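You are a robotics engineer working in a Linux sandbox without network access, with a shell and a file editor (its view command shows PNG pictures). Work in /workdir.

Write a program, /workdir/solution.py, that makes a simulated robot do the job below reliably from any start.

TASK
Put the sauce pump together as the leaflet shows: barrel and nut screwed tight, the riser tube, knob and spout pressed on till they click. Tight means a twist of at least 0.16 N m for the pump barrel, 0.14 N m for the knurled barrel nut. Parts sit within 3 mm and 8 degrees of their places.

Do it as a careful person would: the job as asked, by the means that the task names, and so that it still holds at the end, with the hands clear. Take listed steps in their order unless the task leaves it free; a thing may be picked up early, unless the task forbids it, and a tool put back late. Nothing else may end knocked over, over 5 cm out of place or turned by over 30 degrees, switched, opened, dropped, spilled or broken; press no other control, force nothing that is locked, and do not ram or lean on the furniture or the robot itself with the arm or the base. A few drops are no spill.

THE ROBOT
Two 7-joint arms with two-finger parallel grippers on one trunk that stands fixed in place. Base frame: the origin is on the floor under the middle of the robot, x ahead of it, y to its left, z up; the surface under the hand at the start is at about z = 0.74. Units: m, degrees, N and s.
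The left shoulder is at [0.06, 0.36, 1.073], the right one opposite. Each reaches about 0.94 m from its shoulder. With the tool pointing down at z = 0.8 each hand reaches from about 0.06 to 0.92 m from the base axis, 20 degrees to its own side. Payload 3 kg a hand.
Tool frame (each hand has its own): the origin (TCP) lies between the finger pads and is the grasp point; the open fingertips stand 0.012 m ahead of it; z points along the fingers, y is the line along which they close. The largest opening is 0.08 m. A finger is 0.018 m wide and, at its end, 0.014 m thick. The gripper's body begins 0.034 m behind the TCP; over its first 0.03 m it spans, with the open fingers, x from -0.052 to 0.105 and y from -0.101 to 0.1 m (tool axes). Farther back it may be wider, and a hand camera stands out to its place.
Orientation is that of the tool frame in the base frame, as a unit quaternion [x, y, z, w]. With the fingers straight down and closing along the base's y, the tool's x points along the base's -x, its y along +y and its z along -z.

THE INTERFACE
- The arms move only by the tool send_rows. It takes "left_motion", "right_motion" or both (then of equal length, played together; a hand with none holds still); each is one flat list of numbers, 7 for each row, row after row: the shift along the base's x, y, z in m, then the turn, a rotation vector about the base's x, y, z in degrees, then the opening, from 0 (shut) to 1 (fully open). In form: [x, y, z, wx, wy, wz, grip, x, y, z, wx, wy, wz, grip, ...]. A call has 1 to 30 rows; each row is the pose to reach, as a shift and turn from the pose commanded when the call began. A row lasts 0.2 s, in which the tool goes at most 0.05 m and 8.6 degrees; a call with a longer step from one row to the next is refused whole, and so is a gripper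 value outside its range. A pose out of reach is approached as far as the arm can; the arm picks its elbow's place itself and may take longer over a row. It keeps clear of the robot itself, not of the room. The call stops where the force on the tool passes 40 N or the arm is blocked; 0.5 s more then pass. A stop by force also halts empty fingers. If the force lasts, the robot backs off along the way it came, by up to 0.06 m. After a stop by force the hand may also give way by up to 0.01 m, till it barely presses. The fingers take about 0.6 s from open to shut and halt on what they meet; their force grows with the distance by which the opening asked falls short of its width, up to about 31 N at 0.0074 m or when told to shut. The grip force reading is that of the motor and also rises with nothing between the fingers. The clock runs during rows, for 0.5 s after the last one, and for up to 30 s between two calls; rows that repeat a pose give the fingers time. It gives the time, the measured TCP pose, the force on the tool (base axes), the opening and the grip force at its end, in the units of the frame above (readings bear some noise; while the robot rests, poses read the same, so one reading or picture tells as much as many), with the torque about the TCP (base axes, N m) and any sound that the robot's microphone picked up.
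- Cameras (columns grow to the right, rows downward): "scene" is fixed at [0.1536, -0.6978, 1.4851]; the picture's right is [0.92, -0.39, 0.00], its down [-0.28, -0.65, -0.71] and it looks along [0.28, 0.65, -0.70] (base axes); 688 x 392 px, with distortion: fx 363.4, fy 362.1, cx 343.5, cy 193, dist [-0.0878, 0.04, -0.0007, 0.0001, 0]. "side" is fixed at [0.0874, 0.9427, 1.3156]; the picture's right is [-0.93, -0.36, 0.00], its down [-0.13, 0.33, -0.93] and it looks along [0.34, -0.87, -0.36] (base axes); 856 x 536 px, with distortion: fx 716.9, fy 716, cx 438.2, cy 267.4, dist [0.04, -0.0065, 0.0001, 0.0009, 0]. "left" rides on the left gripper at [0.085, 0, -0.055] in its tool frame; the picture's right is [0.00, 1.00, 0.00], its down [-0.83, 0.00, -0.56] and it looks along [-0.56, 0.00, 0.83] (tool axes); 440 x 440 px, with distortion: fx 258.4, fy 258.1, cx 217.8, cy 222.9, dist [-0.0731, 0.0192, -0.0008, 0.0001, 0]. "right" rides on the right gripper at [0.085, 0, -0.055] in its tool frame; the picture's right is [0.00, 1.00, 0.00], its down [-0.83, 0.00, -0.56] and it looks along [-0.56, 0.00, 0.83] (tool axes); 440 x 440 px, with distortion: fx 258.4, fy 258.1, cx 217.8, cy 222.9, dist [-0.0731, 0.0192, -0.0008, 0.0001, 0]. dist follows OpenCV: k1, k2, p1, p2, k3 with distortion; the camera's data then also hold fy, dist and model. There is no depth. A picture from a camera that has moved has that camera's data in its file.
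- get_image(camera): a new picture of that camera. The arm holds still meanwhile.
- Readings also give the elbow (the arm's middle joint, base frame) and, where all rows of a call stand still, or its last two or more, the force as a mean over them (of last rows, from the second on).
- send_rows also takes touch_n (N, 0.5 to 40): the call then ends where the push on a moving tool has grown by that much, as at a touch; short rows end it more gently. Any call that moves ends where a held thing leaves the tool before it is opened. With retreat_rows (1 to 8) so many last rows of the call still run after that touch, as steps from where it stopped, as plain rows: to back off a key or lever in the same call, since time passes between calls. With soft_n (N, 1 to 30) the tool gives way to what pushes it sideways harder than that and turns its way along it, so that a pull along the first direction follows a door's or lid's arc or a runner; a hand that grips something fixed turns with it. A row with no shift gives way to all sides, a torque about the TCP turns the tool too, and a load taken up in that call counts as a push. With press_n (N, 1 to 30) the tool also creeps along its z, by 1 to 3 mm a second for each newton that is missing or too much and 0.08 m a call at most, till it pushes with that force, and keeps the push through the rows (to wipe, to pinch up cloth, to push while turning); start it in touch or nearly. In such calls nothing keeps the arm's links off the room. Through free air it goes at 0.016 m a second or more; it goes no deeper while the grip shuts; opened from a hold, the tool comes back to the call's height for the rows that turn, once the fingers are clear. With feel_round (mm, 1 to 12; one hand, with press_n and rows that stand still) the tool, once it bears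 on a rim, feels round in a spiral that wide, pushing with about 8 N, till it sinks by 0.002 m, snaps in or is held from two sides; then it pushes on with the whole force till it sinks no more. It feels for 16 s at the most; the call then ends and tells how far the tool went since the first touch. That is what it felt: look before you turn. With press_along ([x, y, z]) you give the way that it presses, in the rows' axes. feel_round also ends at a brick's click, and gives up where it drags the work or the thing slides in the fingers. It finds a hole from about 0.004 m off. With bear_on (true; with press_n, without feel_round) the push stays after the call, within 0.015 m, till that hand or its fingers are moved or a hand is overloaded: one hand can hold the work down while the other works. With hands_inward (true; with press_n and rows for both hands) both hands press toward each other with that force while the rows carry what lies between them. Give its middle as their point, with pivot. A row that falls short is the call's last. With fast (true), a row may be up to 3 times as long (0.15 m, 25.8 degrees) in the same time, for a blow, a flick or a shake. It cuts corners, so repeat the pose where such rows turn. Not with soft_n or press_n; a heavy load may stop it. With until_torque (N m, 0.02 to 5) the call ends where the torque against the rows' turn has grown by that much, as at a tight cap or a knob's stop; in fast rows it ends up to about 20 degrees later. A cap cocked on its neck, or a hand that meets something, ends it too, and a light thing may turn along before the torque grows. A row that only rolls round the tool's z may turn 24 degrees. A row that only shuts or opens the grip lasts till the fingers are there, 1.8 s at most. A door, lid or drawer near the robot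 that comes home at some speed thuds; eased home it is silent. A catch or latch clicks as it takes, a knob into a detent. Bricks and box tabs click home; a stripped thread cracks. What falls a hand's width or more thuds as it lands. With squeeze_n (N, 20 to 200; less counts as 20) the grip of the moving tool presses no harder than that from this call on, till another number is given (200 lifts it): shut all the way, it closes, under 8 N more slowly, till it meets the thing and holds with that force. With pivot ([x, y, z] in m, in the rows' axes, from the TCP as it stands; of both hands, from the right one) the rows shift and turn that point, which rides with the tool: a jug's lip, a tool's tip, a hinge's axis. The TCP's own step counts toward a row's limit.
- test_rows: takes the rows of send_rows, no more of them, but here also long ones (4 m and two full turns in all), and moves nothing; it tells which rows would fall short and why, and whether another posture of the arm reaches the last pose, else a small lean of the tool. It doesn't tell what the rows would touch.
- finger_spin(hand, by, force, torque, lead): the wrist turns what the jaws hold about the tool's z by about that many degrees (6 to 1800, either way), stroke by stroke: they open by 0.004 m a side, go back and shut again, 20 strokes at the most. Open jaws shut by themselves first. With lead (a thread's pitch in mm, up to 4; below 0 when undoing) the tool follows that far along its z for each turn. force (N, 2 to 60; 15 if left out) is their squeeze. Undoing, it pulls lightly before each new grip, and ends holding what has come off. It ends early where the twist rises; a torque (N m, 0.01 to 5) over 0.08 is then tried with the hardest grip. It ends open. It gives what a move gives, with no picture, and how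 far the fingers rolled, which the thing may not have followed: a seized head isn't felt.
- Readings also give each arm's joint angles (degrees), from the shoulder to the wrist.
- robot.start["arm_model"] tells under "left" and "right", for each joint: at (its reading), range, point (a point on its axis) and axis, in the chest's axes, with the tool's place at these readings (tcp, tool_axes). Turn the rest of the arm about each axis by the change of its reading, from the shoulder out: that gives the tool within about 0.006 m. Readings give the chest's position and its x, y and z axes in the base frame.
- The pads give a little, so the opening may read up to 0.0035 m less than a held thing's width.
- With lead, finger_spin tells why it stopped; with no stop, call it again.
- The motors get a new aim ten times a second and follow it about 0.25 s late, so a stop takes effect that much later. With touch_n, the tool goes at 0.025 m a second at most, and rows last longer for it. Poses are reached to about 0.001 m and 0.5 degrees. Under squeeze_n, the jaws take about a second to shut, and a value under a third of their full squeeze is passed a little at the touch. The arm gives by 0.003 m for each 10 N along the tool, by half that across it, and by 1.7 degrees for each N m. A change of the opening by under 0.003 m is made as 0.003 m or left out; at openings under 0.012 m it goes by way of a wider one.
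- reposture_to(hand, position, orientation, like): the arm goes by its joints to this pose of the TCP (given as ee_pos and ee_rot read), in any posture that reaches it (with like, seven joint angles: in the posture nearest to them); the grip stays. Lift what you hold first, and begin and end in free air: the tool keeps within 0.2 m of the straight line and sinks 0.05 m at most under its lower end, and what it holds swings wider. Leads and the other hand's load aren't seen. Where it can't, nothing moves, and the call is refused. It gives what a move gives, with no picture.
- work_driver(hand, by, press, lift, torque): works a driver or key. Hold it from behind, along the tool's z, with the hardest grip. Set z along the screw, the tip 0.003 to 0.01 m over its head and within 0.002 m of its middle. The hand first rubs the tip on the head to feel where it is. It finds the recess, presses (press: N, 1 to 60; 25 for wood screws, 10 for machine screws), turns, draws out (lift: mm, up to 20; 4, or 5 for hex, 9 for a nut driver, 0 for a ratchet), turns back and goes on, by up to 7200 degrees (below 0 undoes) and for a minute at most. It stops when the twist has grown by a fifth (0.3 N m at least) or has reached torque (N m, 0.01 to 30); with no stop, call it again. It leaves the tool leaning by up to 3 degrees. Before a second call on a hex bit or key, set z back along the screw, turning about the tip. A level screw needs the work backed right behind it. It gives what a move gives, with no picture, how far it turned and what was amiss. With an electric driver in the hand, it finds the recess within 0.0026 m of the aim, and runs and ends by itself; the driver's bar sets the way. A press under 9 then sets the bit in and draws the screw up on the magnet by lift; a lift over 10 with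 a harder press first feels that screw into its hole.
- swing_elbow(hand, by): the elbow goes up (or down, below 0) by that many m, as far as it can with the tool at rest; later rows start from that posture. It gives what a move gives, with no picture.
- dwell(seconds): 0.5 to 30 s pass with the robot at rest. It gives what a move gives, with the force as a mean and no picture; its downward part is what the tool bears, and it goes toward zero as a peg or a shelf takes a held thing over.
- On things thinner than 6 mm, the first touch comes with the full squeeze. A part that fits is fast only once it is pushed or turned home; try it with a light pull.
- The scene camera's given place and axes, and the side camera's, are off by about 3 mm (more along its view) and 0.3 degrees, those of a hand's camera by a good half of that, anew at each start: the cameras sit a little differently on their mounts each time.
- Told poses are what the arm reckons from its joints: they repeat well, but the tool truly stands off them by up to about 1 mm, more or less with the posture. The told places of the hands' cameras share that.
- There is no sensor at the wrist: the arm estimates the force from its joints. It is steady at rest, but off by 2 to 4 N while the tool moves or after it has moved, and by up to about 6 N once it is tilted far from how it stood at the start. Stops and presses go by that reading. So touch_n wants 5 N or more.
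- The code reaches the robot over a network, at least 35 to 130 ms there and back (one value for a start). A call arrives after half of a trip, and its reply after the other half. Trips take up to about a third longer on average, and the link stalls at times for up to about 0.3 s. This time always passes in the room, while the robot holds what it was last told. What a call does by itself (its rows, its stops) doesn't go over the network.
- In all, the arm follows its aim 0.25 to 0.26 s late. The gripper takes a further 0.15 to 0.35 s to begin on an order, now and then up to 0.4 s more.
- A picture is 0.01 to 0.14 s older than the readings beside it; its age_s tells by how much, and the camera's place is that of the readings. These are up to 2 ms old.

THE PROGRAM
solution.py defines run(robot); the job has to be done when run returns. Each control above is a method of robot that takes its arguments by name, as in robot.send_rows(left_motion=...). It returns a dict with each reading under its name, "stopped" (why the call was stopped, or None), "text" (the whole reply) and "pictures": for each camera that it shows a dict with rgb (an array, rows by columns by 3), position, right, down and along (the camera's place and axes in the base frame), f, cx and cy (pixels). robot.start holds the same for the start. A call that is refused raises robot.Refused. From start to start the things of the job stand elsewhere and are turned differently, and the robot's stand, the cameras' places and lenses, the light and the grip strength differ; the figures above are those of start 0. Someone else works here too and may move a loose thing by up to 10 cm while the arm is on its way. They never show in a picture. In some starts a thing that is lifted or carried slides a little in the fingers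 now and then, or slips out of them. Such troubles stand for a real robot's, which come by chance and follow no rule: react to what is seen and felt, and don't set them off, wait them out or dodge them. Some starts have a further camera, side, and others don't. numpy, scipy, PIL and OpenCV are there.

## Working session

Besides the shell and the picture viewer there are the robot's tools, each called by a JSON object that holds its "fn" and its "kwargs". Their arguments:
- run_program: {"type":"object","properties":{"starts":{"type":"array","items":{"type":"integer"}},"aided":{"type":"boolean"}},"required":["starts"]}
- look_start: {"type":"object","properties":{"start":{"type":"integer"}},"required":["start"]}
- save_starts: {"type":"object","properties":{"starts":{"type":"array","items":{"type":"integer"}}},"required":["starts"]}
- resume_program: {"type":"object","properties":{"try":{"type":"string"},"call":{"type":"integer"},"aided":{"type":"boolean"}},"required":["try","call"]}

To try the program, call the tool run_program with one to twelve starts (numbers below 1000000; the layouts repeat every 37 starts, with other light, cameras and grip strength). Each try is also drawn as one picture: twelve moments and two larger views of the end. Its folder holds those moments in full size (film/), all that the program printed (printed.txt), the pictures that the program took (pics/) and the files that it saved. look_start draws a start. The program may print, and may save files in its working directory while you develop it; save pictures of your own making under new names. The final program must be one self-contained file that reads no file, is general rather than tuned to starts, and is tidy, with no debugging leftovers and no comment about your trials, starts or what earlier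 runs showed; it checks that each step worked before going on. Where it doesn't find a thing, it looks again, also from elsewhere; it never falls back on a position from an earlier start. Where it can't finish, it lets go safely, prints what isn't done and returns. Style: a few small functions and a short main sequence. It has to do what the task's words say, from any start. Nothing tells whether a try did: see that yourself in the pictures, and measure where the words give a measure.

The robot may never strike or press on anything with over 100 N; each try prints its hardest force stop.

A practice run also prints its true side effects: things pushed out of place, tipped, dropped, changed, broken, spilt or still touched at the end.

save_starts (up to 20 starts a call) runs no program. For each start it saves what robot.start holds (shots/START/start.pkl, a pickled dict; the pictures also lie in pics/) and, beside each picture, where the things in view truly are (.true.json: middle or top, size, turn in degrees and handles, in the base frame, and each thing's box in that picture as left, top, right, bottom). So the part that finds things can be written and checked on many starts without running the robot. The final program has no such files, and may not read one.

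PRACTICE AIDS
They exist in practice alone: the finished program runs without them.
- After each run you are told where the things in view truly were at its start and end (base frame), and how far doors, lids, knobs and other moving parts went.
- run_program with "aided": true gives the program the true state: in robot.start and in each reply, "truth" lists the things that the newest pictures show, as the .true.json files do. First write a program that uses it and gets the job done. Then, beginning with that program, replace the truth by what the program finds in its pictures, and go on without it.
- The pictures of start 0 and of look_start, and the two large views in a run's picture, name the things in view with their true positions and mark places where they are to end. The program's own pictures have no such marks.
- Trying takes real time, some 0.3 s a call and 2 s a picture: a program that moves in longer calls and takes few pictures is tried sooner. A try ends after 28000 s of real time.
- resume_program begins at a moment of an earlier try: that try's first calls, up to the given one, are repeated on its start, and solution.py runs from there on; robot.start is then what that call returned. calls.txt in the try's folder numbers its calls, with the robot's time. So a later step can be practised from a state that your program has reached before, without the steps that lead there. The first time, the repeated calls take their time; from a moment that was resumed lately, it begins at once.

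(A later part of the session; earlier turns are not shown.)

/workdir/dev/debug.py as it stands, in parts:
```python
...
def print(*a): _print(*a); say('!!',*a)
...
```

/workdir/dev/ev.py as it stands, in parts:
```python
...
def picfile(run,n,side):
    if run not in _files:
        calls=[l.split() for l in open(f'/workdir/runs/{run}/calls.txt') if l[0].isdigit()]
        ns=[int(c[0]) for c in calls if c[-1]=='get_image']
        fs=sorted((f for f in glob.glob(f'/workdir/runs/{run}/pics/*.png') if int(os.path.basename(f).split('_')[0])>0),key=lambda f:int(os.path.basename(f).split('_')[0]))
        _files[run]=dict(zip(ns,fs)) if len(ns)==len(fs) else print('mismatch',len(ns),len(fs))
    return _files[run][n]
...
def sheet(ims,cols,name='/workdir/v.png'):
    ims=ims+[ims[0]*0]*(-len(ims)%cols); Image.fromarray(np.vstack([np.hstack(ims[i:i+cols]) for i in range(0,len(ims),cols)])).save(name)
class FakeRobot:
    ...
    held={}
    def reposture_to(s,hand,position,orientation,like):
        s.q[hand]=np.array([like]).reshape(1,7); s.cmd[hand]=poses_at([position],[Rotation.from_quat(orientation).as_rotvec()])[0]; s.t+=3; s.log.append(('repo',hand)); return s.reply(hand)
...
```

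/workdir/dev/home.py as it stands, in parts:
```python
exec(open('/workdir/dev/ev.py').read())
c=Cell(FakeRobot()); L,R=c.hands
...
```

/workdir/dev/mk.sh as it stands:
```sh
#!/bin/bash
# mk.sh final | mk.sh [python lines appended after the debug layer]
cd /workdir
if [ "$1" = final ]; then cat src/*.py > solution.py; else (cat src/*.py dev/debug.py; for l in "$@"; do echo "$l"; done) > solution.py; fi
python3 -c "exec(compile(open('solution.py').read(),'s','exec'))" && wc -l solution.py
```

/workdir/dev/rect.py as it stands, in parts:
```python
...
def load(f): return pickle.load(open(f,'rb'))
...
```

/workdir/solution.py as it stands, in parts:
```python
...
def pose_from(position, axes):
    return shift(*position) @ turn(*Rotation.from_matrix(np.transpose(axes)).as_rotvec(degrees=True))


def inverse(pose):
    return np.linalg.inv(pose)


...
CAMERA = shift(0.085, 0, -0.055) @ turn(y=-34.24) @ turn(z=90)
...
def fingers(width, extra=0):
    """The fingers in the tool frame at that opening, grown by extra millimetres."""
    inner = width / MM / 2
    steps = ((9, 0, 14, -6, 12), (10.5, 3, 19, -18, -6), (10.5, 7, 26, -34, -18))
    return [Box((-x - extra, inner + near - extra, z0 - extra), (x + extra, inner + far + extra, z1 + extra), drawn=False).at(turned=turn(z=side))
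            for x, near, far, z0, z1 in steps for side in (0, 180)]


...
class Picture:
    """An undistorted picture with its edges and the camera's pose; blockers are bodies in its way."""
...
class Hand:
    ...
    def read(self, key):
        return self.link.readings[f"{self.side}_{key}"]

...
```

{"fn": "run_program", "kwargs": {"starts": [214,222,223,224,225,226,227,228,229,230,231,232]}}

```text
start 214: the program ran to its end; ended at 1120 s after 503 calls; force stops 0; side effects: none; picture: runs/051_start214/film.png
truly, at the start (base frame, m): valve block middle [0.448, -0.045, 0.764], turned -97.0 degrees; large valve ball middle [0.39, 0.165, 0.771], turned -90.0 degrees; small valve ball middle [0.39, 0.095, 0.767], turned -90.0 degrees; barrel seal middle [0.395, 0.233, 0.764], turned -90.0 degrees; pump lid middle [0.605, -0.275, 0.772], turned -90.0 degrees; return spring middle [0.436, 0.151, 0.78], turned -149.0 degrees; plunger middle [0.355, 0.292, 0.794], turned 116.0 degrees; portion collar middle [0.428, -0.273, 0.759], turned 24.0 degrees; portion collar middle [0.328, -0.262, 0.746], turned 86.0 degrees; pump barrel middle [0.605, 0.225, 0.798], turned -90.0 degrees; riser tube middle [0.569, 0.124, 0.768], turned -139.0 degrees; knurled barrel nut middle [0.495, -0.21, 0.762], turned -90.0 degrees; plunger knob middle [0.354, -0.199, 0.765], turned 110.0 degrees; sauce spout middle [0.387, -0.343, 0.762], turned -141.0 degrees; lid board middle [0.505, -0.275, 0.752], turned -90.0 degrees; sauce pump leaflet middle [0.812, -0.017, 0.873], turned -80.0 degrees
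truly, at the end (base frame, m): valve block middle [0.448, -0.044, 0.764], turned -98.0 degrees; large valve ball middle [0.451, -0.02, 0.757], turned -165.0 degrees; small valve ball middle [0.443, -0.085, 0.76], turned -86.0 degrees; barrel seal middle [0.451, -0.02, 0.773], turned -69.0 degrees; pump lid middle [0.448, -0.049, 0.857], turned -98.0 degrees; return spring middle [0.452, -0.02, 0.797], turned -125.0 degrees; plunger middle [0.451, -0.021, 0.879], turned 77.0 degrees; portion collar middle [0.452, -0.02, 0.878], turned 43.0 degrees; portion collar middle [0.452, -0.02, 0.89], turned -167.0 degrees; pump barrel middle [0.452, -0.02, 0.821], turned -100.0 degrees; riser tube middle [0.443, -0.086, 0.839], turned 8.0 degrees; knurled barrel nut middle [0.452, -0.02, 0.863], turned -115.0 degrees; plunger knob middle [0.451, -0.021, 0.935], turned 105.0 degrees; sauce spout middle [0.403, -0.081, 0.914], turned -97.0 degrees
The pump is assembled.

start 222: the program ran to its end; ended at 1167 s after 528 calls; force stops 0; side effects: none; picture: runs/051_start222/film.png
truly, at the start (base frame, m): valve block middle [0.467, -0.165, 0.764], turned -89.0 degrees; large valve ball middle [0.44, 0.065, 0.771], turned -90.0 degrees; small valve ball middle [0.44, -0.005, 0.767], turned -90.0 degrees; barrel seal middle [0.445, 0.133, 0.764], turned -90.0 degrees; pump lid middle [0.655, -0.375, 0.772], turned -90.0 degrees; return spring middle [0.492, 0.026, 0.78], turned 85.0 degrees; plunger middle [0.372, 0.082, 0.794], turned -152.0 degrees; portion collar middle [0.564, -0.378, 0.759], turned 162.0 degrees; portion collar middle [0.424, -0.362, 0.759], turned 162.0 degrees; pump barrel middle [0.655, 0.125, 0.798], turned -90.0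 degrees; riser tube middle [0.655, 0.015, 0.821], turned -90.0 degrees; knurled barrel nut middle [0.545, -0.31, 0.762], turned -90.0 degrees; plunger knob middle [0.45, -0.31, 0.765], turned -90.0 degrees; sauce spout middle [0.422, -0.422, 0.761], turned -169.0 degrees; lid board middle [0.555, -0.375, 0.752], turned -90.0 degrees; barrel board middle [0.555, 0.065, 0.757], turned -90.0 degrees
truly, at the end (base frame, m): valve block middle [0.465, -0.163, 0.764], turned -89.0 degrees; large valve ball middle [0.466, -0.138, 0.757], turned -137.0 degrees; small valve ball middle [0.466, -0.204, 0.76], turned 1.0 degrees; barrel seal middle [0.465, -0.139, 0.773], turned -80.0 degrees; pump lid middle [0.466, -0.167, 0.857], turned -89.0 degrees; return spring middle [0.465, -0.138, 0.797], turned 97.0 degrees; plunger middle [0.465, -0.139, 0.879], turned -166.0 degrees; portion collar middle [0.465, -0.138, 0.878], turned -154.0 degrees; portion collar middle [0.465, -0.138, 0.89], turned 150.0 degrees; pump barrel middle [0.465, -0.139, 0.821], turned -115.0 degrees; riser tube middle [0.466, -0.205, 0.839], turned -106.0 degrees; knurled barrel nut middle [0.465, -0.139, 0.863], turned -110.0 degrees; plunger knob middle [0.465, -0.139, 0.935], turned -103.0 degrees; sauce spout middle [0.426, -0.205, 0.914], turned -90.0 degrees
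The pump is assembled.

start 223: the program ran to its end; ended at 1227 s after 530 calls; force stops 0; side effects: none; picture: runs/051_start223/film.png
truly, at the start (base frame, m): valve block middle [0.54, -0.146, 0.764], turned -95.0 degrees; large valve ball middle [0.44, 0.065, 0.771], turned -90.0 degrees; small valve ball middle [0.44, -0.005, 0.767], turned -90.0 degrees; barrel seal middle [0.445, 0.133, 0.764], turned -90.0 degrees; pump lid middle [0.655, -0.375, 0.772], turned -90.0 degrees; return spring middle [0.359, 0.147, 0.756], turned 87.0 degrees; plunger middle [0.445, 0.197, 0.794], turned 171.0 degrees; portion collar middle [0.385, -0.383, 0.755], turned 88.0 degrees; portion collar middle [0.528, -0.383, 0.759], turned -111.0 degrees; pump barrel middle [0.655, 0.125, 0.798], turned -90.0 degrees; riser tube middle [0.655, 0.015, 0.821], turned -90.0 degrees; knurled barrel nut middle [0.545, -0.31, 0.762], turned -90.0 degrees; plunger knob middle [0.431, -0.31, 0.765], turned 119.0 degrees; sauce spout middle [0.497, -0.472, 0.759], turned -137.0 degrees; lid board middle [0.555, -0.375, 0.752], turned -90.0 degrees; barrel board middle [0.555, 0.065, 0.757], turned -90.0 degrees
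truly, at the end (base frame, m): valve block middle [0.541, -0.146, 0.764], turned -95.0 degrees; large valve ball middle [0.543, -0.122, 0.757], turned -139.0 degrees; small valve ball middle [0.536, -0.188, 0.76], turned -85.0 degrees; barrel seal middle [0.543, -0.122, 0.773], turned -49.0 degrees; pump lid middle [0.541, -0.15, 0.857], turned -95.0 degrees; return spring middle [0.543, -0.122, 0.797], turned -158.0 degrees; plunger middle [0.543, -0.123, 0.879], turned 141.0 degrees; portion collar middle [0.543, -0.122, 0.878], turned -30.0 degrees; portion collar middle [0.543, -0.122, 0.89], turned -90.0 degrees; pump barrel middle [0.543, -0.122, 0.821], turned -83.0 degrees; riser tube middle [0.537, -0.188, 0.839], turned -143.0 degrees; knurled barrel nut middle [0.543, -0.122, 0.863], turned -85.0 degrees; plunger knob middle [0.543, -0.123, 0.935], turned 91.0 degrees; sauce spout middle [0.497, -0.185, 0.914], turned -95.0 degrees
Trying again: the spring left the left hand.
Trying again: the yellow collar is not where it was.
The pump is assembled.

start 224: the program ran to its end; ended at 1151 s after 504 calls; force stops 0; side effects: none; picture: runs/051_start224/film.png
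truly, at the start (base frame, m): valve block middle [0.545, 0.044, 0.764], turned -88.0 degrees; large valve ball middle [0.422, 0.267, 0.771], turned -91.0 degrees; small valve ball middle [0.421, 0.197, 0.767], turned -91.0 degrees; barrel seal middle [0.427, 0.335, 0.764], turned -91.0 degrees; pump lid middle [0.657, -0.178, 0.772], turned -91.0 degrees; return spring middle [0.543, 0.243, 0.78], turned 89.0 degrees; plunger middle [0.522, 0.316, 0.807], turned -91.0 degrees; portion collar middle [0.57, -0.185, 0.759], turned 147.0 degrees; portion collar middle [0.391, -0.136, 0.753], turned 37.0 degrees; pump barrel middle [0.637, 0.325, 0.798], turned -91.0 degrees; riser tube middle [0.636, 0.215, 0.821], turned -91.0 degrees; knurled barrel nut middle [0.547, -0.111, 0.762], turned -91.0 degrees; plunger knob middle [0.47, -0.125, 0.765], turned -23.0 degrees; sauce spout middle [0.401, -0.27, 0.756], turned -163.0 degrees; lid board middle [0.557, -0.177, 0.752], turned -91.0 degrees; barrel board middle [0.537, 0.266, 0.757], turned -91.0 degrees
truly, at the end (base frame, m): valve block middle [0.545, 0.044, 0.764], turned -88.0 degrees; large valve ball middle [0.544, 0.067, 0.757], turned -150.0 degrees; small valve ball middle [0.546, 0.001, 0.76], turned -141.0 degrees; barrel seal middle [0.544, 0.067, 0.773], turned -119.0 degrees; pump lid middle [0.546, 0.039, 0.857], turned -88.0 degrees; return spring middle [0.545, 0.068, 0.797], turned 75.0 degrees; plunger middle [0.545, 0.067, 0.879], turned -104.0 degrees; portion collar middle [0.545, 0.068, 0.878], turned 146.0 degrees; portion collar middle [0.545, 0.067, 0.89], turned 162.0 degrees; pump barrel middle [0.545, 0.068, 0.821], turned -115.0 degrees; riser tube middle [0.546, 0.002, 0.839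], turned -115.0 degrees; knurled barrel nut middle [0.545, 0.068, 0.863], turned -102.0 degrees; plunger knob middle [0.545, 0.067, 0.935], turned -25.0 degrees; sauce spout middle [0.507, 0.0, 0.914], turned -88.0 degrees
The pump is assembled.

start 225: the program ran to its end; ended at 1172 s after 527 calls; force stops 0; side effects: none; picture: runs/051_start225/film.png
truly, at the start (base frame, m): valve block middle [0.604, -0.007, 0.764], turned -82.0 degrees; large valve ball middle [0.54, 0.215, 0.771], turned -90.0 degrees; small valve ball middle [0.54, 0.145, 0.767], turned -90.0 degrees; barrel seal middle [0.545, 0.283, 0.764], turned -90.0 degrees; pump lid middle [0.755, -0.225, 0.772], turned -90.0 degrees; return spring middle [0.596, 0.206, 0.78], turned 167.0 degrees; plunger middle [0.492, 0.366, 0.794], turned -14.0 degrees; portion collar middle [0.502, -0.213, 0.759], turned 174.0 degrees; portion collar middle [0.56, -0.22, 0.759], turned 35.0 degrees; pump barrel middle [0.755, 0.275, 0.798], turned -90.0 degrees; riser tube middle [0.716, 0.181, 0.768], turned -138.0 degrees; knurled barrel nut middle [0.627, -0.164, 0.762], turned 11.0 degrees; plunger knob middle [0.537, -0.145, 0.765], turned -2.0 degrees; sauce spout middle [0.605, -0.367, 0.754], turned -101.0 degrees; barrel board middle [0.655, 0.215, 0.757], turned -90.0 degrees; lid board middle [0.655, -0.225, 0.752], turned -90.0 degrees
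truly, at the end (base frame, m): valve block middle [0.604, -0.001, 0.764], turned -98.0 degrees; large valve ball middle [0.607, 0.023, 0.757], turned -159.0 degrees; small valve ball middle [0.598, -0.042, 0.76], turned -117.0 degrees; barrel seal middle [0.608, 0.022, 0.773], turned -153.0 degrees; pump lid middle [0.604, -0.006, 0.857], turned -98.0 degrees; return spring middle [0.608, 0.022, 0.797], turned 162.0 degrees; plunger middle [0.608, 0.022, 0.879], turned -59.0 degrees; portion collar middle [0.608, 0.022, 0.878], turned 123.0 degrees; portion collar middle [0.608, 0.023, 0.89], turned 33.0 degrees; pump barrel middle [0.608, 0.022, 0.821], turned -127.0 degrees; riser tube middle [0.598, -0.043, 0.839], turned 85.0 degrees; knurled barrel nut middle [0.608, 0.022, 0.863], turned -29.0 degrees; plunger knob middle [0.608, 0.022, 0.935], turned -10.0 degrees; sauce spout middle [0.559, -0.036, 0.914], turned -100.0 degrees
The pump is assembled.

start 226: the program ran to its end; ended at 1310 s after 518 calls; force stops 0; side effects: none; picture: runs/051_start226/film.png
truly, at the start (base frame, m): valve block middle [0.638, -0.059, 0.764], turned -74.0 degrees; large valve ball middle [0.54, 0.165, 0.771], turned -90.0 degrees; small valve ball middle [0.54, 0.095, 0.767], turned -90.0 degrees; barrel seal middle [0.545, 0.233, 0.764], turned -90.0 degrees; pump lid middle [0.755, -0.275, 0.772], turned -90.0 degrees; return spring middle [0.598, 0.145, 0.78], turned -108.0 degrees; plunger middle [0.68, 0.155, 0.807], turned 121.0 degrees; portion collar middle [0.492, -0.278, 0.754], turned 96.0 degrees; portion collar middle [0.658, -0.302, 0.759], turned 177.0 degrees; pump barrel middle [0.755, 0.225, 0.798], turned -90.0 degrees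; riser tube middle [0.811, 0.132, 0.767], turned 70.0 degrees; knurled barrel nut middle [0.619, -0.215, 0.762], turned -102.0 degrees; plunger knob middle [0.529, -0.205, 0.765], turned 93.0 degrees; sauce spout middle [0.547, -0.396, 0.758], turned -25.0 degrees; barrel board middle [0.655, 0.165, 0.757], turned -90.0 degrees; lid board middle [0.655, -0.275, 0.752], turned -90.0 degrees
truly, at the end (base frame, m): valve block middle [0.636, -0.058, 0.764], turned -76.0 degrees; large valve ball middle [0.631, -0.035, 0.757], turned -118.0 degrees; small valve ball middle [0.648, -0.099, 0.76], turned -91.0 degrees; barrel seal middle [0.63, -0.036, 0.773], turned -134.0 degrees; pump lid middle [0.638, -0.062, 0.857], turned -75.0 degrees; return spring middle [0.63, -0.035, 0.797], turned -112.0 degrees; plunger middle [0.631, -0.035, 0.879], turned 124.0 degrees; portion collar middle [0.631, -0.035, 0.878], turned -112.0 degrees; portion collar middle [0.654, -0.138, 0.75], turned 171.0 degrees; pump barrel middle [0.63, -0.035, 0.821], turned -64.0 degrees; riser tube middle [0.647, -0.099, 0.839], turned 35.0 degrees; knurled barrel nut middle [0.63, -0.035, 0.863], turned -87.0 degrees; plunger knob middle [0.529, -0.205, 0.765], turned 93.0 degrees; sauce spout middle [0.547, -0.396, 0.758], turned -25.0 degrees
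Trying again: the green collar left the right hand.
Trying again: the green collar left the right hand.
Trying again: there is no way to grasp the green collar.
Trying again: there is no way to grasp the green collar.
Trying again: there is no way to grasp the green collar.
Trying again: there is no way to grasp the green collar.
Trying again: there is no way to grasp the green collar.
Trying again: there is no way to grasp the green collar.
Stopped: the green collar is not in its place after 8 tries. Not done: green collar, knob, spout

start 227: the program ran to its end; ended at 1145 s after 510 calls; force stops 0; side effects: none; picture: runs/051_start227/film.png
truly, at the start (base frame, m): valve block middle [0.613, -0.054, 0.764], turned -70.0 degrees; large valve ball middle [0.54, 0.165, 0.771], turned -90.0 degrees; small valve ball middle [0.54, 0.095, 0.767], turned -90.0 degrees; barrel seal middle [0.545, 0.233, 0.764], turned -90.0 degrees; pump lid middle [0.755, -0.275, 0.772], turned -90.0 degrees; return spring middle [0.474, 0.149, 0.767], turned -43.0 degrees; plunger middle [0.504, 0.311, 0.794], turned -152.0 degrees; portion collar middle [0.652, -0.288, 0.759], turned -93.0 degrees; portion collar middle [0.55, -0.285, 0.759], turned -90.0 degrees; pump barrel middle [0.755, 0.225, 0.798], turned -90.0 degrees; riser tube middle [0.794, 0.117, 0.768], turned 105.0 degrees; knurled barrel nut middle [0.645, -0.21, 0.762], turned -90.0 degrees; plunger knob middle [0.528, -0.219, 0.765], turned -146.0 degrees; sauce spout middle [0.642, -0.413, 0.749], turned 172.0 degrees; barrel board middle [0.655, 0.165, 0.757], turned -90.0 degrees; lid board middle [0.655, -0.275, 0.752], turned -90.0 degrees
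truly, at the end (base frame, m): valve block middle [0.611, -0.053, 0.764], turned -70.0 degrees; large valve ball middle [0.603, -0.03, 0.757], turned -173.0 degrees; small valve ball middle [0.625, -0.092, 0.76], turned -111.0 degrees; barrel seal middle [0.603, -0.03, 0.773], turned -70.0 degrees; pump lid middle [0.613, -0.057, 0.857], turned -71.0 degrees; return spring middle [0.603, -0.031, 0.797], turned -18.0 degrees; plunger middle [0.603, -0.031, 0.879], turned -169.0 degrees; portion collar middle [0.603, -0.031, 0.878], turned -82.0 degrees; portion collar middle [0.603, -0.031, 0.89], turned -97.0 degrees; pump barrel middle [0.603, -0.031, 0.821], turned -94.0 degrees; riser tube middle [0.625, -0.093, 0.839], turned 126.0 degrees; knurled barrel nut middle [0.603, -0.031, 0.863], turned -90.0 degrees; plunger knob middle [0.603, -0.031, 0.935], turned -141.0 degrees; sauce spout middle [0.588, -0.106, 0.914], turned -71.0 degrees
The pump is assembled.

start 228: the program ran to its end; ended at 1188 s after 582 calls; force stops 0; side effects: none; picture: runs/051_start228/film.png
truly, at the start (base frame, m): valve block middle [0.635, -0.049, 0.764], turned -99.0 degrees; large valve ball middle [0.54, 0.165, 0.771], turned -90.0 degrees; small valve ball middle [0.54, 0.095, 0.767], turned -90.0 degrees; barrel seal middle [0.545, 0.233, 0.764], turned -90.0 degrees; pump lid middle [0.762, -0.281, 0.772], turned -87.0 degrees; return spring middle [0.589, 0.15, 0.78], turned 121.0 degrees; plunger middle [0.475, 0.289, 0.794], turned 96.0 degrees; portion collar middle [0.473, -0.26, 0.746], turned 166.0 degrees; portion collar middle [0.61, -0.32, 0.759], turned -127.0 degrees; pump barrel middle [0.755, 0.225, 0.798], turned -90.0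 degrees; riser tube middle [0.755, 0.115, 0.821], turned -90.0 degrees; knurled barrel nut middle [0.662, -0.209, 0.762], turned -96.0 degrees; plunger knob middle [0.542, -0.216, 0.765], turned -58.0 degrees; sauce spout middle [0.521, -0.396, 0.76], turned -123.0 degrees; lid board middle [0.663, -0.287, 0.752], turned -87.0 degrees; barrel board middle [0.655, 0.165, 0.757], turned -90.0 degrees
truly, at the end (base frame, m): valve block middle [0.635, -0.048, 0.764], turned -101.0 degrees; large valve ball middle [0.64, -0.024, 0.757], turned -158.0 degrees; small valve ball middle [0.628, -0.088, 0.76], turned -112.0 degrees; barrel seal middle [0.639, -0.024, 0.773], turned -109.0 degrees; pump lid middle [0.635, -0.052, 0.857], turned -101.0 degrees; return spring middle [0.64, -0.024, 0.797], turned 132.0 degrees; plunger middle [0.639, -0.024, 0.879], turned 66.0 degrees; portion collar middle [0.64, -0.024, 0.878], turned -129.0 degrees; portion collar middle [0.64, -0.024, 0.89], turned -129.0 degrees; pump barrel middle [0.64, -0.024, 0.821], turned -84.0 degrees; riser tube middle [0.627, -0.089, 0.839], turned -140.0 degrees; knurled barrel nut middle [0.64, -0.024, 0.863], turned -171.0 degrees; plunger knob middle [0.639, -0.024, 0.935], turned -15.0 degrees; sauce spout middle [0.588, -0.081, 0.914], turned -101.0 degrees
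The pump is assembled.

start 229: the program ran to its end; ended at 1195 s after 534 calls; force stops 0; side effects: none; picture: runs/051_start229/film.png
truly, at the start (base frame, m): valve block middle [0.51, -0.114, 0.764], turned -88.0 degrees; large valve ball middle [0.44, 0.115, 0.771], turned -90.0 degrees; small valve ball middle [0.44, 0.045, 0.767], turned -90.0 degrees; barrel seal middle [0.445, 0.183, 0.764], turned -90.0 degrees; pump lid middle [0.655, -0.325, 0.772], turned -90.0 degrees; return spring middle [0.514, 0.105, 0.78], turned -89.0 degrees; plunger middle [0.388, 0.253, 0.794], turned 53.0 degrees; portion collar middle [0.52, -0.335, 0.759], turned -90.0 degrees; portion collar middle [0.371, -0.38, 0.746], turned 160.0 degrees; pump barrel middle [0.655, 0.175, 0.798], turned -90.0 degrees; riser tube middle [0.693, 0.065, 0.768], turned 121.0 degrees; knurled barrel nut middle [0.545, -0.26, 0.762], turned -90.0 degrees; plunger knob middle [0.476, -0.264, 0.765], turned -139.0 degrees; sauce spout middle [0.433, -0.416, 0.761], turned -77.0 degrees; lid board middle [0.555, -0.325, 0.752], turned -90.0 degrees; barrel board middle [0.555, 0.115, 0.757], turned -90.0 degrees
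truly, at the end (base frame, m): valve block middle [0.51, -0.112, 0.764], turned -88.0 degrees; large valve ball middle [0.51, -0.087, 0.757], turned -31.0 degrees; small valve ball middle [0.511, -0.153, 0.76], turned -110.0 degrees; barrel seal middle [0.51, -0.088, 0.773], turned -113.0 degrees; pump lid middle [0.511, -0.116, 0.857], turned -88.0 degrees; return spring middle [0.509, -0.087, 0.797], turned -140.0 degrees; plunger middle [0.509, -0.088, 0.879], turned 42.0 degrees; portion collar middle [0.509, -0.088, 0.878], turned -24.0 degrees; portion collar middle [0.509, -0.087, 0.89], turned -153.0 degrees; pump barrel middle [0.509, -0.088, 0.821], turned -98.0 degrees; riser tube middle [0.511, -0.154, 0.839], turned 129.0 degrees; knurled barrel nut middle [0.509, -0.088, 0.863], turned -154.0 degrees; plunger knob middle [0.509, -0.088, 0.935], turned -175.0 degrees; sauce spout middle [0.471, -0.155, 0.914], turned -89.0 degrees
Trying again: the yellow collar is not where it was.
The pump is assembled.

start 230: the program ran to its end; ended at 1181 s after 506 calls; force stops 0; side effects: none; picture: runs/051_start230/film.png
truly, at the start (base frame, m): valve block middle [0.501, -0.017, 0.764], turned -84.0 degrees; large valve ball middle [0.39, 0.215, 0.771], turned -90.0 degrees; small valve ball middle [0.39, 0.145, 0.767], turned -90.0 degrees; barrel seal middle [0.395, 0.283, 0.764], turned -90.0 degrees; pump lid middle [0.605, -0.225, 0.772], turned -90.0 degrees; return spring middle [0.432, 0.175, 0.78], turned 91.0 degrees; plunger middle [0.326, 0.347, 0.794], turned 1.0 degrees; portion collar middle [0.499, -0.246, 0.759], turned -160.0 degrees; portion collar middle [0.34, -0.241, 0.753], turned 145.0 degrees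; pump barrel middle [0.605, 0.275, 0.798], turned -90.0 degrees; riser tube middle [0.691, 0.18, 0.755], turned 10.0 degrees; knurled barrel nut middle [0.466, -0.159, 0.762], turned 39.0 degrees; plunger knob middle [0.339, -0.152, 0.76], turned 171.0 degrees; sauce spout middle [0.483, -0.39, 0.749], turned 30.0 degrees; sauce pump leaflet middle [0.811, 0.016, 0.873], turned -88.0 degrees; barrel board middle [0.505, 0.215, 0.757], turned -90.0 degrees
truly, at the end (base frame, m): valve block middle [0.499, -0.016, 0.764], turned -84.0 degrees; large valve ball middle [0.497, 0.007, 0.757], turned -130.0 degrees; small valve ball middle [0.504, -0.058, 0.76], turned -41.0 degrees; barrel seal middle [0.496, 0.007, 0.773], turned -77.0 degrees; pump lid middle [0.5, -0.021, 0.857], turned -84.0 degrees; return spring middle [0.496, 0.008, 0.797], turned 25.0 degrees; plunger middle [0.497, 0.008, 0.879], turned -46.0 degrees; portion collar middle [0.496, 0.008, 0.878], turned -153.0 degrees; portion collar middle [0.34, -0.241, 0.753], turned 145.0 degrees; pump barrel middle [0.497, 0.008, 0.821], turned -103.0 degrees; riser tube middle [0.503, -0.058, 0.839], turned -100.0 degrees; knurled barrel nut middle [0.497, 0.008, 0.863], turned 59.0 degrees; plunger knob middle [0.339, -0.152, 0.76], turned 171.0 degrees; sauce spout middle [0.483, -0.39, 0.749], turned 30.0 degrees
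Trying again: the left hand did not get through: out of reach.
Trying again: the left hand did not get through: out of reach.
Trying again: the left hand did not get through: out of reach.
Trying again: the left hand did not get through: out of reach.
Trying again: the left hand did not get through: out of reach.
Trying again: the left hand did not get through: out of reach.
Trying again: the left hand did not get through: out of reach.
Trying again: the left hand did not get through: out of reach.
Stopped: the green collar is not in its place after 8 tries. Not done: green collar, knob, spout

start 231: the program ran to its end; ended at 1119 s after 498 calls; force stops 0; side effects: none; picture: runs/051_start231/film.png
truly, at the start (base frame, m): valve block middle [0.467, -0.167, 0.764], turned -96.0 degrees; large valve ball middle [0.44, 0.065, 0.771], turned -90.0 degrees; small valve ball middle [0.44, -0.005, 0.767], turned -90.0 degrees; barrel seal middle [0.445, 0.133, 0.764], turned -90.0 degrees; pump lid middle [0.655, -0.375, 0.772], turned -90.0 degrees; return spring middle [0.384, 0.207, 0.767], turned 130.0 degrees; plunger middle [0.54, 0.115, 0.807], turned -90.0 degrees; portion collar middle [0.402, -0.39, 0.759], turned -121.0 degrees; portion collar middle [0.485, -0.402, 0.759], turned 93.0 degrees; pump barrel middle [0.655, 0.125, 0.798], turned -90.0 degrees; riser tube middle [0.624, 0.034, 0.768], turned 132.0 degrees; knurled barrel nut middle [0.545, -0.31, 0.762], turned -90.0 degrees; plunger knob middle [0.473, -0.306, 0.765], turned -61.0 degrees; sauce spout middle [0.512, -0.538, 0.749], turned 132.0 degrees; lid board middle [0.555, -0.375, 0.752], turned -90.0 degrees; barrel board middle [0.555, 0.065, 0.757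], turned -90.0 degrees
truly, at the end (base frame, m): valve block middle [0.467, -0.167, 0.764], turned -97.0 degrees; large valve ball middle [0.469, -0.142, 0.757], turned -82.0 degrees; small valve ball middle [0.462, -0.208, 0.76], turned -120.0 degrees; barrel seal middle [0.469, -0.143, 0.773], turned -161.0 degrees; pump lid middle [0.466, -0.172, 0.857], turned -96.0 degrees; return spring middle [0.469, -0.143, 0.797], turned 152.0 degrees; plunger middle [0.47, -0.143, 0.879], turned -139.0 degrees; portion collar middle [0.47, -0.143, 0.878], turned -147.0 degrees; portion collar middle [0.47, -0.143, 0.89], turned 147.0 degrees; pump barrel middle [0.469, -0.143, 0.821], turned -119.0 degrees; riser tube middle [0.462, -0.208, 0.839], turned 149.0 degrees; knurled barrel nut middle [0.469, -0.143, 0.863], turned -154.0 degrees; plunger knob middle [0.47, -0.143, 0.935], turned -67.0 degrees; sauce spout middle [0.422, -0.204, 0.914], turned -97.0 degrees
The pump is assembled.

start 232: the program ran to its end; ended at 1185 s after 514 calls; force stops 0; side effects: none; picture: runs/051_start232/film.png
truly, at the start (base frame, m): valve block middle [0.554, -0.05, 0.764], turned -83.0 degrees; large valve ball middle [0.49, 0.165, 0.771], turned -90.0 degrees; small valve ball middle [0.49, 0.095, 0.767], turned -90.0 degrees; barrel seal middle [0.495, 0.233, 0.764], turned -90.0 degrees; pump lid middle [0.694, -0.276, 0.772], turned -90.0 degrees; return spring middle [0.413, 0.136, 0.756], turned -84.0 degrees; plunger middle [0.597, 0.139, 0.807], turned 139.0 degrees; portion collar middle [0.592, -0.3, 0.759], turned 47.0 degrees; portion collar middle [0.442, -0.292, 0.759], turned -16.0 degrees; pump barrel middle [0.705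, 0.225, 0.798], turned -90.0 degrees; riser tube middle [0.755, 0.124, 0.767], turned 43.0 degrees; knurled barrel nut middle [0.55, -0.22, 0.762], turned 12.0 degrees; plunger knob middle [0.489, -0.212, 0.765], turned -90.0 degrees; sauce spout middle [0.542, -0.427, 0.749], turned 164.0 degrees; lid board middle [0.594, -0.276, 0.752], turned -90.0 degrees; barrel board middle [0.605, 0.165, 0.757], turned -90.0 degrees
truly, at the end (base frame, m): valve block middle [0.552, -0.049, 0.764], turned -85.0 degrees; large valve ball middle [0.551, -0.024, 0.757], turned -122.0 degrees; small valve ball middle [0.556, -0.09, 0.76], turned -70.0 degrees; barrel seal middle [0.55, -0.025, 0.773], turned -110.0 degrees; pump lid middle [0.553, -0.053, 0.857], turned -86.0 degrees; return spring middle [0.55, -0.025, 0.797], turned 111.0 degrees; plunger middle [0.551, -0.025, 0.879], turned 121.0 degrees; portion collar middle [0.551, -0.025, 0.878], turned 45.0 degrees; portion collar middle [0.551, -0.025, 0.89], turned -31.0 degrees; pump barrel middle [0.55, -0.025, 0.821], turned -115.0 degrees; riser tube middle [0.556, -0.09, 0.839], turned 70.0 degrees; knurled barrel nut middle [0.55, -0.025, 0.863], turned -44.0 degrees; plunger knob middle [0.551, -0.025, 0.935], turned -79.0 degrees; sauce spout middle [0.516, -0.093, 0.914], turned -86.0 degrees
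The pump is assembled.
```

```bash
cd /workdir; diff -q <(cat src/*.py) solution.py; cat > dev/shots.py <<'E'
exec(open('/workdir/dev/ev.py').read())
def shots(run,lo,hi):
    calls=[l.split() for l in open(f'/workdir/runs/{run}/calls.txt') if l[0].isdigit()]
    out=[]
    for c in calls:
        if c[-1]=='get_image' and lo<=int(c[0])<=hi:
            f=picfile(run,int(c[0]),None); d=json.load(open(f[:-4]+'.json'))
            out.append((int(c[0]),float(c[1]),f,pose_from(d['position'],[d['right'],d['down'],d['along']])@inverse(CAMERA)))
    return out
def picture(f):
    d=json.load(open(f[:-4]+'.json')); d['rgb']=np.array(Image.open(f).convert('RGB'))
    cam=pose_from(d['position'],[d['right'],d['down'],d['along']]); return Picture(d,cam,[(fingers(0.08,1.5),cam@inverse(CAMERA))])
def show(items,cols=4):
    ims=[]
    for run,n in items:
        im=np.array(Image.open(picfile(run,n,None)).convert('RGB')); cv2.putText(im,f'{run[-3:]} {n}',(5,20),0,0.6,(255,0,0),2); ims.append(im)
    sheet(ims,cols)
E
python3 - <<'E'
exec(open('/workdir/dev/shots.py').read())
for run,lo,hi in (('051_start226',415,485),('051_start230',420,460)):
    print(run,' '.join(f"{n}{f.split('_')[-1][0]}{T[:3,3].round(2).tolist()}" for n,t,f,T in shots(run,lo,hi)))
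E
sed -n 432,460p runs/051_start230/calls.txt | tr '\n' '|'
```

```text
051_start226 415r[0.48, -0.28, 0.81] 421r[0.49, -0.28, 0.82] 423r[0.63, -0.03, 0.96] 430r[0.63, -0.03, 0.95] 432r[0.66, -0.3, 0.83] 436r[0.66, -0.3, 0.83] 438r[0.66, -0.3, 0.81] 444r[0.66, -0.3, 0.82] 449r[0.61, -0.13, 0.99] 451r[0.6, -0.21, 0.99] 453r[0.69, -0.22, 0.99] 455r[0.7, -0.15, 0.99] 457r[0.65, -0.22, 0.83] 461r[0.65, -0.22, 0.89] 463r[0.65, -0.22, 0.81] 469r[0.65, -0.22, 0.82] 474r[0.6, -0.08, 0.99] 476r[0.6, -0.17, 0.99] 478r[0.68, -0.17, 0.99] 480r[0.69, -0.1, 0.99] 482r[0.66, -0.14, 0.91]
051_start230 424r[0.38, -0.22, 0.82] 428r[0.38, -0.22, 0.82] 436r[0.38, -0.22, 0.82] 440r[0.38, -0.22, 0.82] 448r[0.38, -0.22, 0.82] 452r[0.38, -0.22, 0.82] 460r[0.38, -0.22, 0.82]
432 984.6 s send_rows|433 986.0 s send_rows|434 989.1 s reposture_to|435 993.1 s send_rows|436 993.1 s get_image|437 995.2 s send_rows|438 998.3 s reposture_to|439 999.9 s send_rows|440 999.9 s get_image|441 1010.3 s send_rows|442 1012.5 s reposture_to|443 1015.7 s reposture_to|444 1016.7 s send_rows|445 1018.0 s send_rows|446 1020.9 s reposture_to|447 1024.9 s send_rows|448 1024.9 s get_image|449 1026.9 s send_rows|450 1030.0 s reposture_to|451 1031.6 s send_rows|452 1031.6 s get_image|453 1042.6 s send_rows|454 1044.8 s reposture_to|455 1047.9 s reposture_to|456 1048.8 s send_rows|457 1050.0 s send_rows|458 1052.9 s reposture_to|459 1057.1 s send_rows|460 1057.1 s get_image|
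```

```bash
cd /workdir; dev/mk.sh; python3 - <<'E'
exec(open('/workdir/dev/shots.py').read())
show([('051_start226',n) for n in (444,457,469,482,484)if n!=484]+[('051_start230',n) for n in (424,428)],3)
E
```

```text
1931 solution.py
```

View /workdir/v.png

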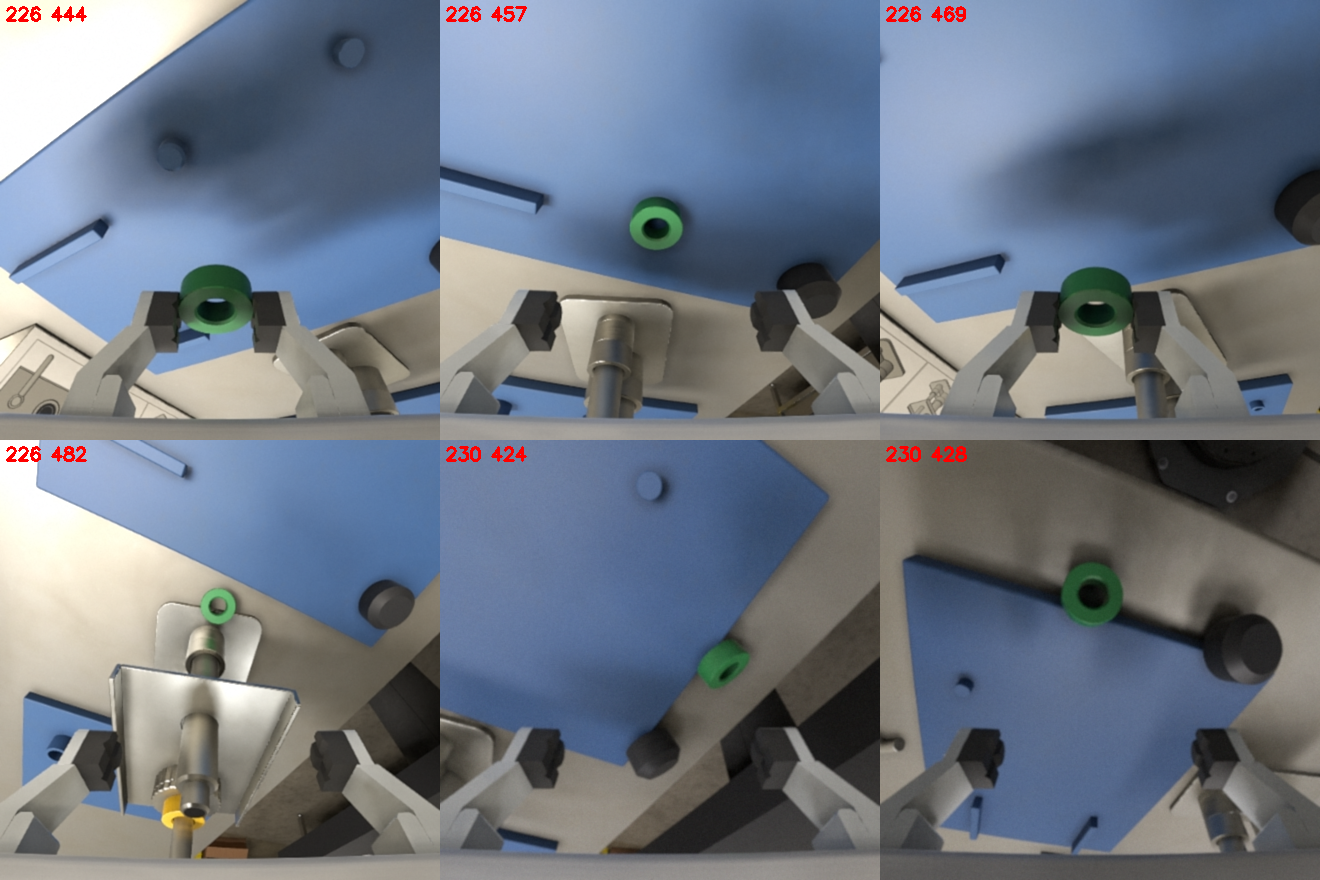

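{"fn": "run_program", "kwargs": {"starts": [230,226], "aided": true}}

```text
start 230: the program ran to its end; ended at 1260 s after 568 calls; force stops 1, the hardest at 40 N; side effects: none; picture: runs/052_start230/film.png
truly, at the start (base frame, m): valve block middle [0.501, -0.017, 0.764], turned -84.0 degrees; large valve ball middle [0.39, 0.215, 0.771], turned -90.0 degrees; small valve ball middle [0.39, 0.145, 0.767], turned -90.0 degrees; barrel seal middle [0.395, 0.283, 0.764], turned -90.0 degrees; pump lid middle [0.605, -0.225, 0.772], turned -90.0 degrees; return spring middle [0.432, 0.175, 0.78], turned 91.0 degrees; plunger middle [0.326, 0.347, 0.794], turned 1.0 degrees; portion collar middle [0.499, -0.246, 0.759], turned -160.0 degrees; portion collar middle [0.34, -0.241, 0.753], turned 145.0 degrees; pump barrel middle [0.605, 0.275, 0.798], turned -90.0 degrees; riser tube middle [0.691, 0.18, 0.755], turned 10.0 degrees; knurled barrel nut middle [0.466, -0.159, 0.762], turned 39.0 degrees; plunger knob middle [0.339, -0.152, 0.76], turned 171.0 degrees; sauce spout middle [0.483, -0.39, 0.749], turned 30.0 degrees; sauce pump leaflet middle [0.811, 0.016, 0.873], turned -88.0 degrees; barrel board middle [0.505, 0.215, 0.757], turned -90.0 degrees
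truly, at the end (base frame, m): valve block middle [0.495, -0.016, 0.764], turned -83.0 degrees; large valve ball middle [0.493, 0.008, 0.757], turned -114.0 degrees; small valve ball middle [0.502, -0.057, 0.76], turned -30.0 degrees; barrel seal middle [0.492, 0.008, 0.773], turned -151.0 degrees; pump lid middle [0.496, -0.021, 0.857], turned -83.0 degrees; return spring middle [0.493, 0.007, 0.797], turned 112.0 degrees; plunger middle [0.492, 0.008, 0.879], turned -43.0 degrees; portion collar middle [0.492, 0.008, 0.878], turned -165.0 degrees; portion collar middle [0.492, 0.008, 0.89], turned -104.0 degrees; pump barrel middle [0.492, 0.008, 0.821], turned -105.0 degrees; riser tube middle [0.501, -0.058, 0.839], turned -88.0 degrees; knurled barrel nut middle [0.492, 0.008, 0.863], turned 56.0 degrees; plunger knob middle [0.492, 0.008, 0.935], turned 17.0 degrees; sauce spout middle [0.461, -0.062, 0.914], turned -84.0 degrees
Trying again: the seal left the left hand.
Trying again: the yellow collar left the right hand.
The pump is assembled.

start 226: the program ran to its end; ended at 1344 s after 607 calls; force stops 0; side effects: none; picture: runs/052_start226/film.png
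truly, at the start (base frame, m): valve block middle [0.638, -0.059, 0.764], turned -74.0 degrees; large valve ball middle [0.54, 0.165, 0.771], turned -90.0 degrees; small valve ball middle [0.54, 0.095, 0.767], turned -90.0 degrees; barrel seal middle [0.545, 0.233, 0.764], turned -90.0 degrees; pump lid middle [0.755, -0.275, 0.772], turned -90.0 degrees; return spring middle [0.598, 0.145, 0.78], turned -108.0 degrees; plunger middle [0.68, 0.155, 0.807], turned 121.0 degrees; portion collar middle [0.492, -0.278, 0.754], turned 96.0 degrees; portion collar middle [0.658, -0.302, 0.759], turned 177.0 degrees; pump barrel middle [0.755, 0.225, 0.798], turned -90.0 degrees; riser tube middle [0.811, 0.132, 0.767], turned 70.0 degrees; knurled barrel nut middle [0.619, -0.215, 0.762], turned -102.0 degrees; plunger knob middle [0.529, -0.205, 0.765], turned 93.0 degrees; sauce spout middle [0.547, -0.396, 0.758], turned -25.0 degrees; barrel board middle [0.655, 0.165, 0.757], turned -90.0 degrees; lid board middle [0.655, -0.275, 0.752], turned -90.0 degrees
truly, at the end (base frame, m): valve block middle [0.636, -0.059, 0.764], turned -75.0 degrees; large valve ball middle [0.63, -0.036, 0.757], turned -145.0 degrees; small valve ball middle [0.646, -0.099, 0.76], turned -60.0 degrees; barrel seal middle [0.629, -0.036, 0.773], turned -98.0 degrees; pump lid middle [0.638, -0.063, 0.857], turned -75.0 degrees; return spring middle [0.629, -0.035, 0.797], turned 174.0 degrees; plunger middle [0.63, -0.036, 0.879], turned 47.0 degrees; portion collar middle [0.63, -0.036, 0.878], turned -138.0 degrees; portion collar middle [0.63, -0.036, 0.89], turned -1.0 degrees; pump barrel middle [0.63, -0.036, 0.821], turned -56.0 degrees; riser tube middle [0.647, -0.099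, 0.839], turned 43.0 degrees; knurled barrel nut middle [0.63, -0.036, 0.863], turned -101.0 degrees; plunger knob middle [0.63, -0.036, 0.935], turned 50.0 degrees; sauce spout middle [0.608, -0.11, 0.914], turned -75.0 degrees
Trying again: the plunger left the left hand.
Trying again: the green collar left the right hand.
Trying again: there is no way to grasp the green collar.
The pump is assembled.
```

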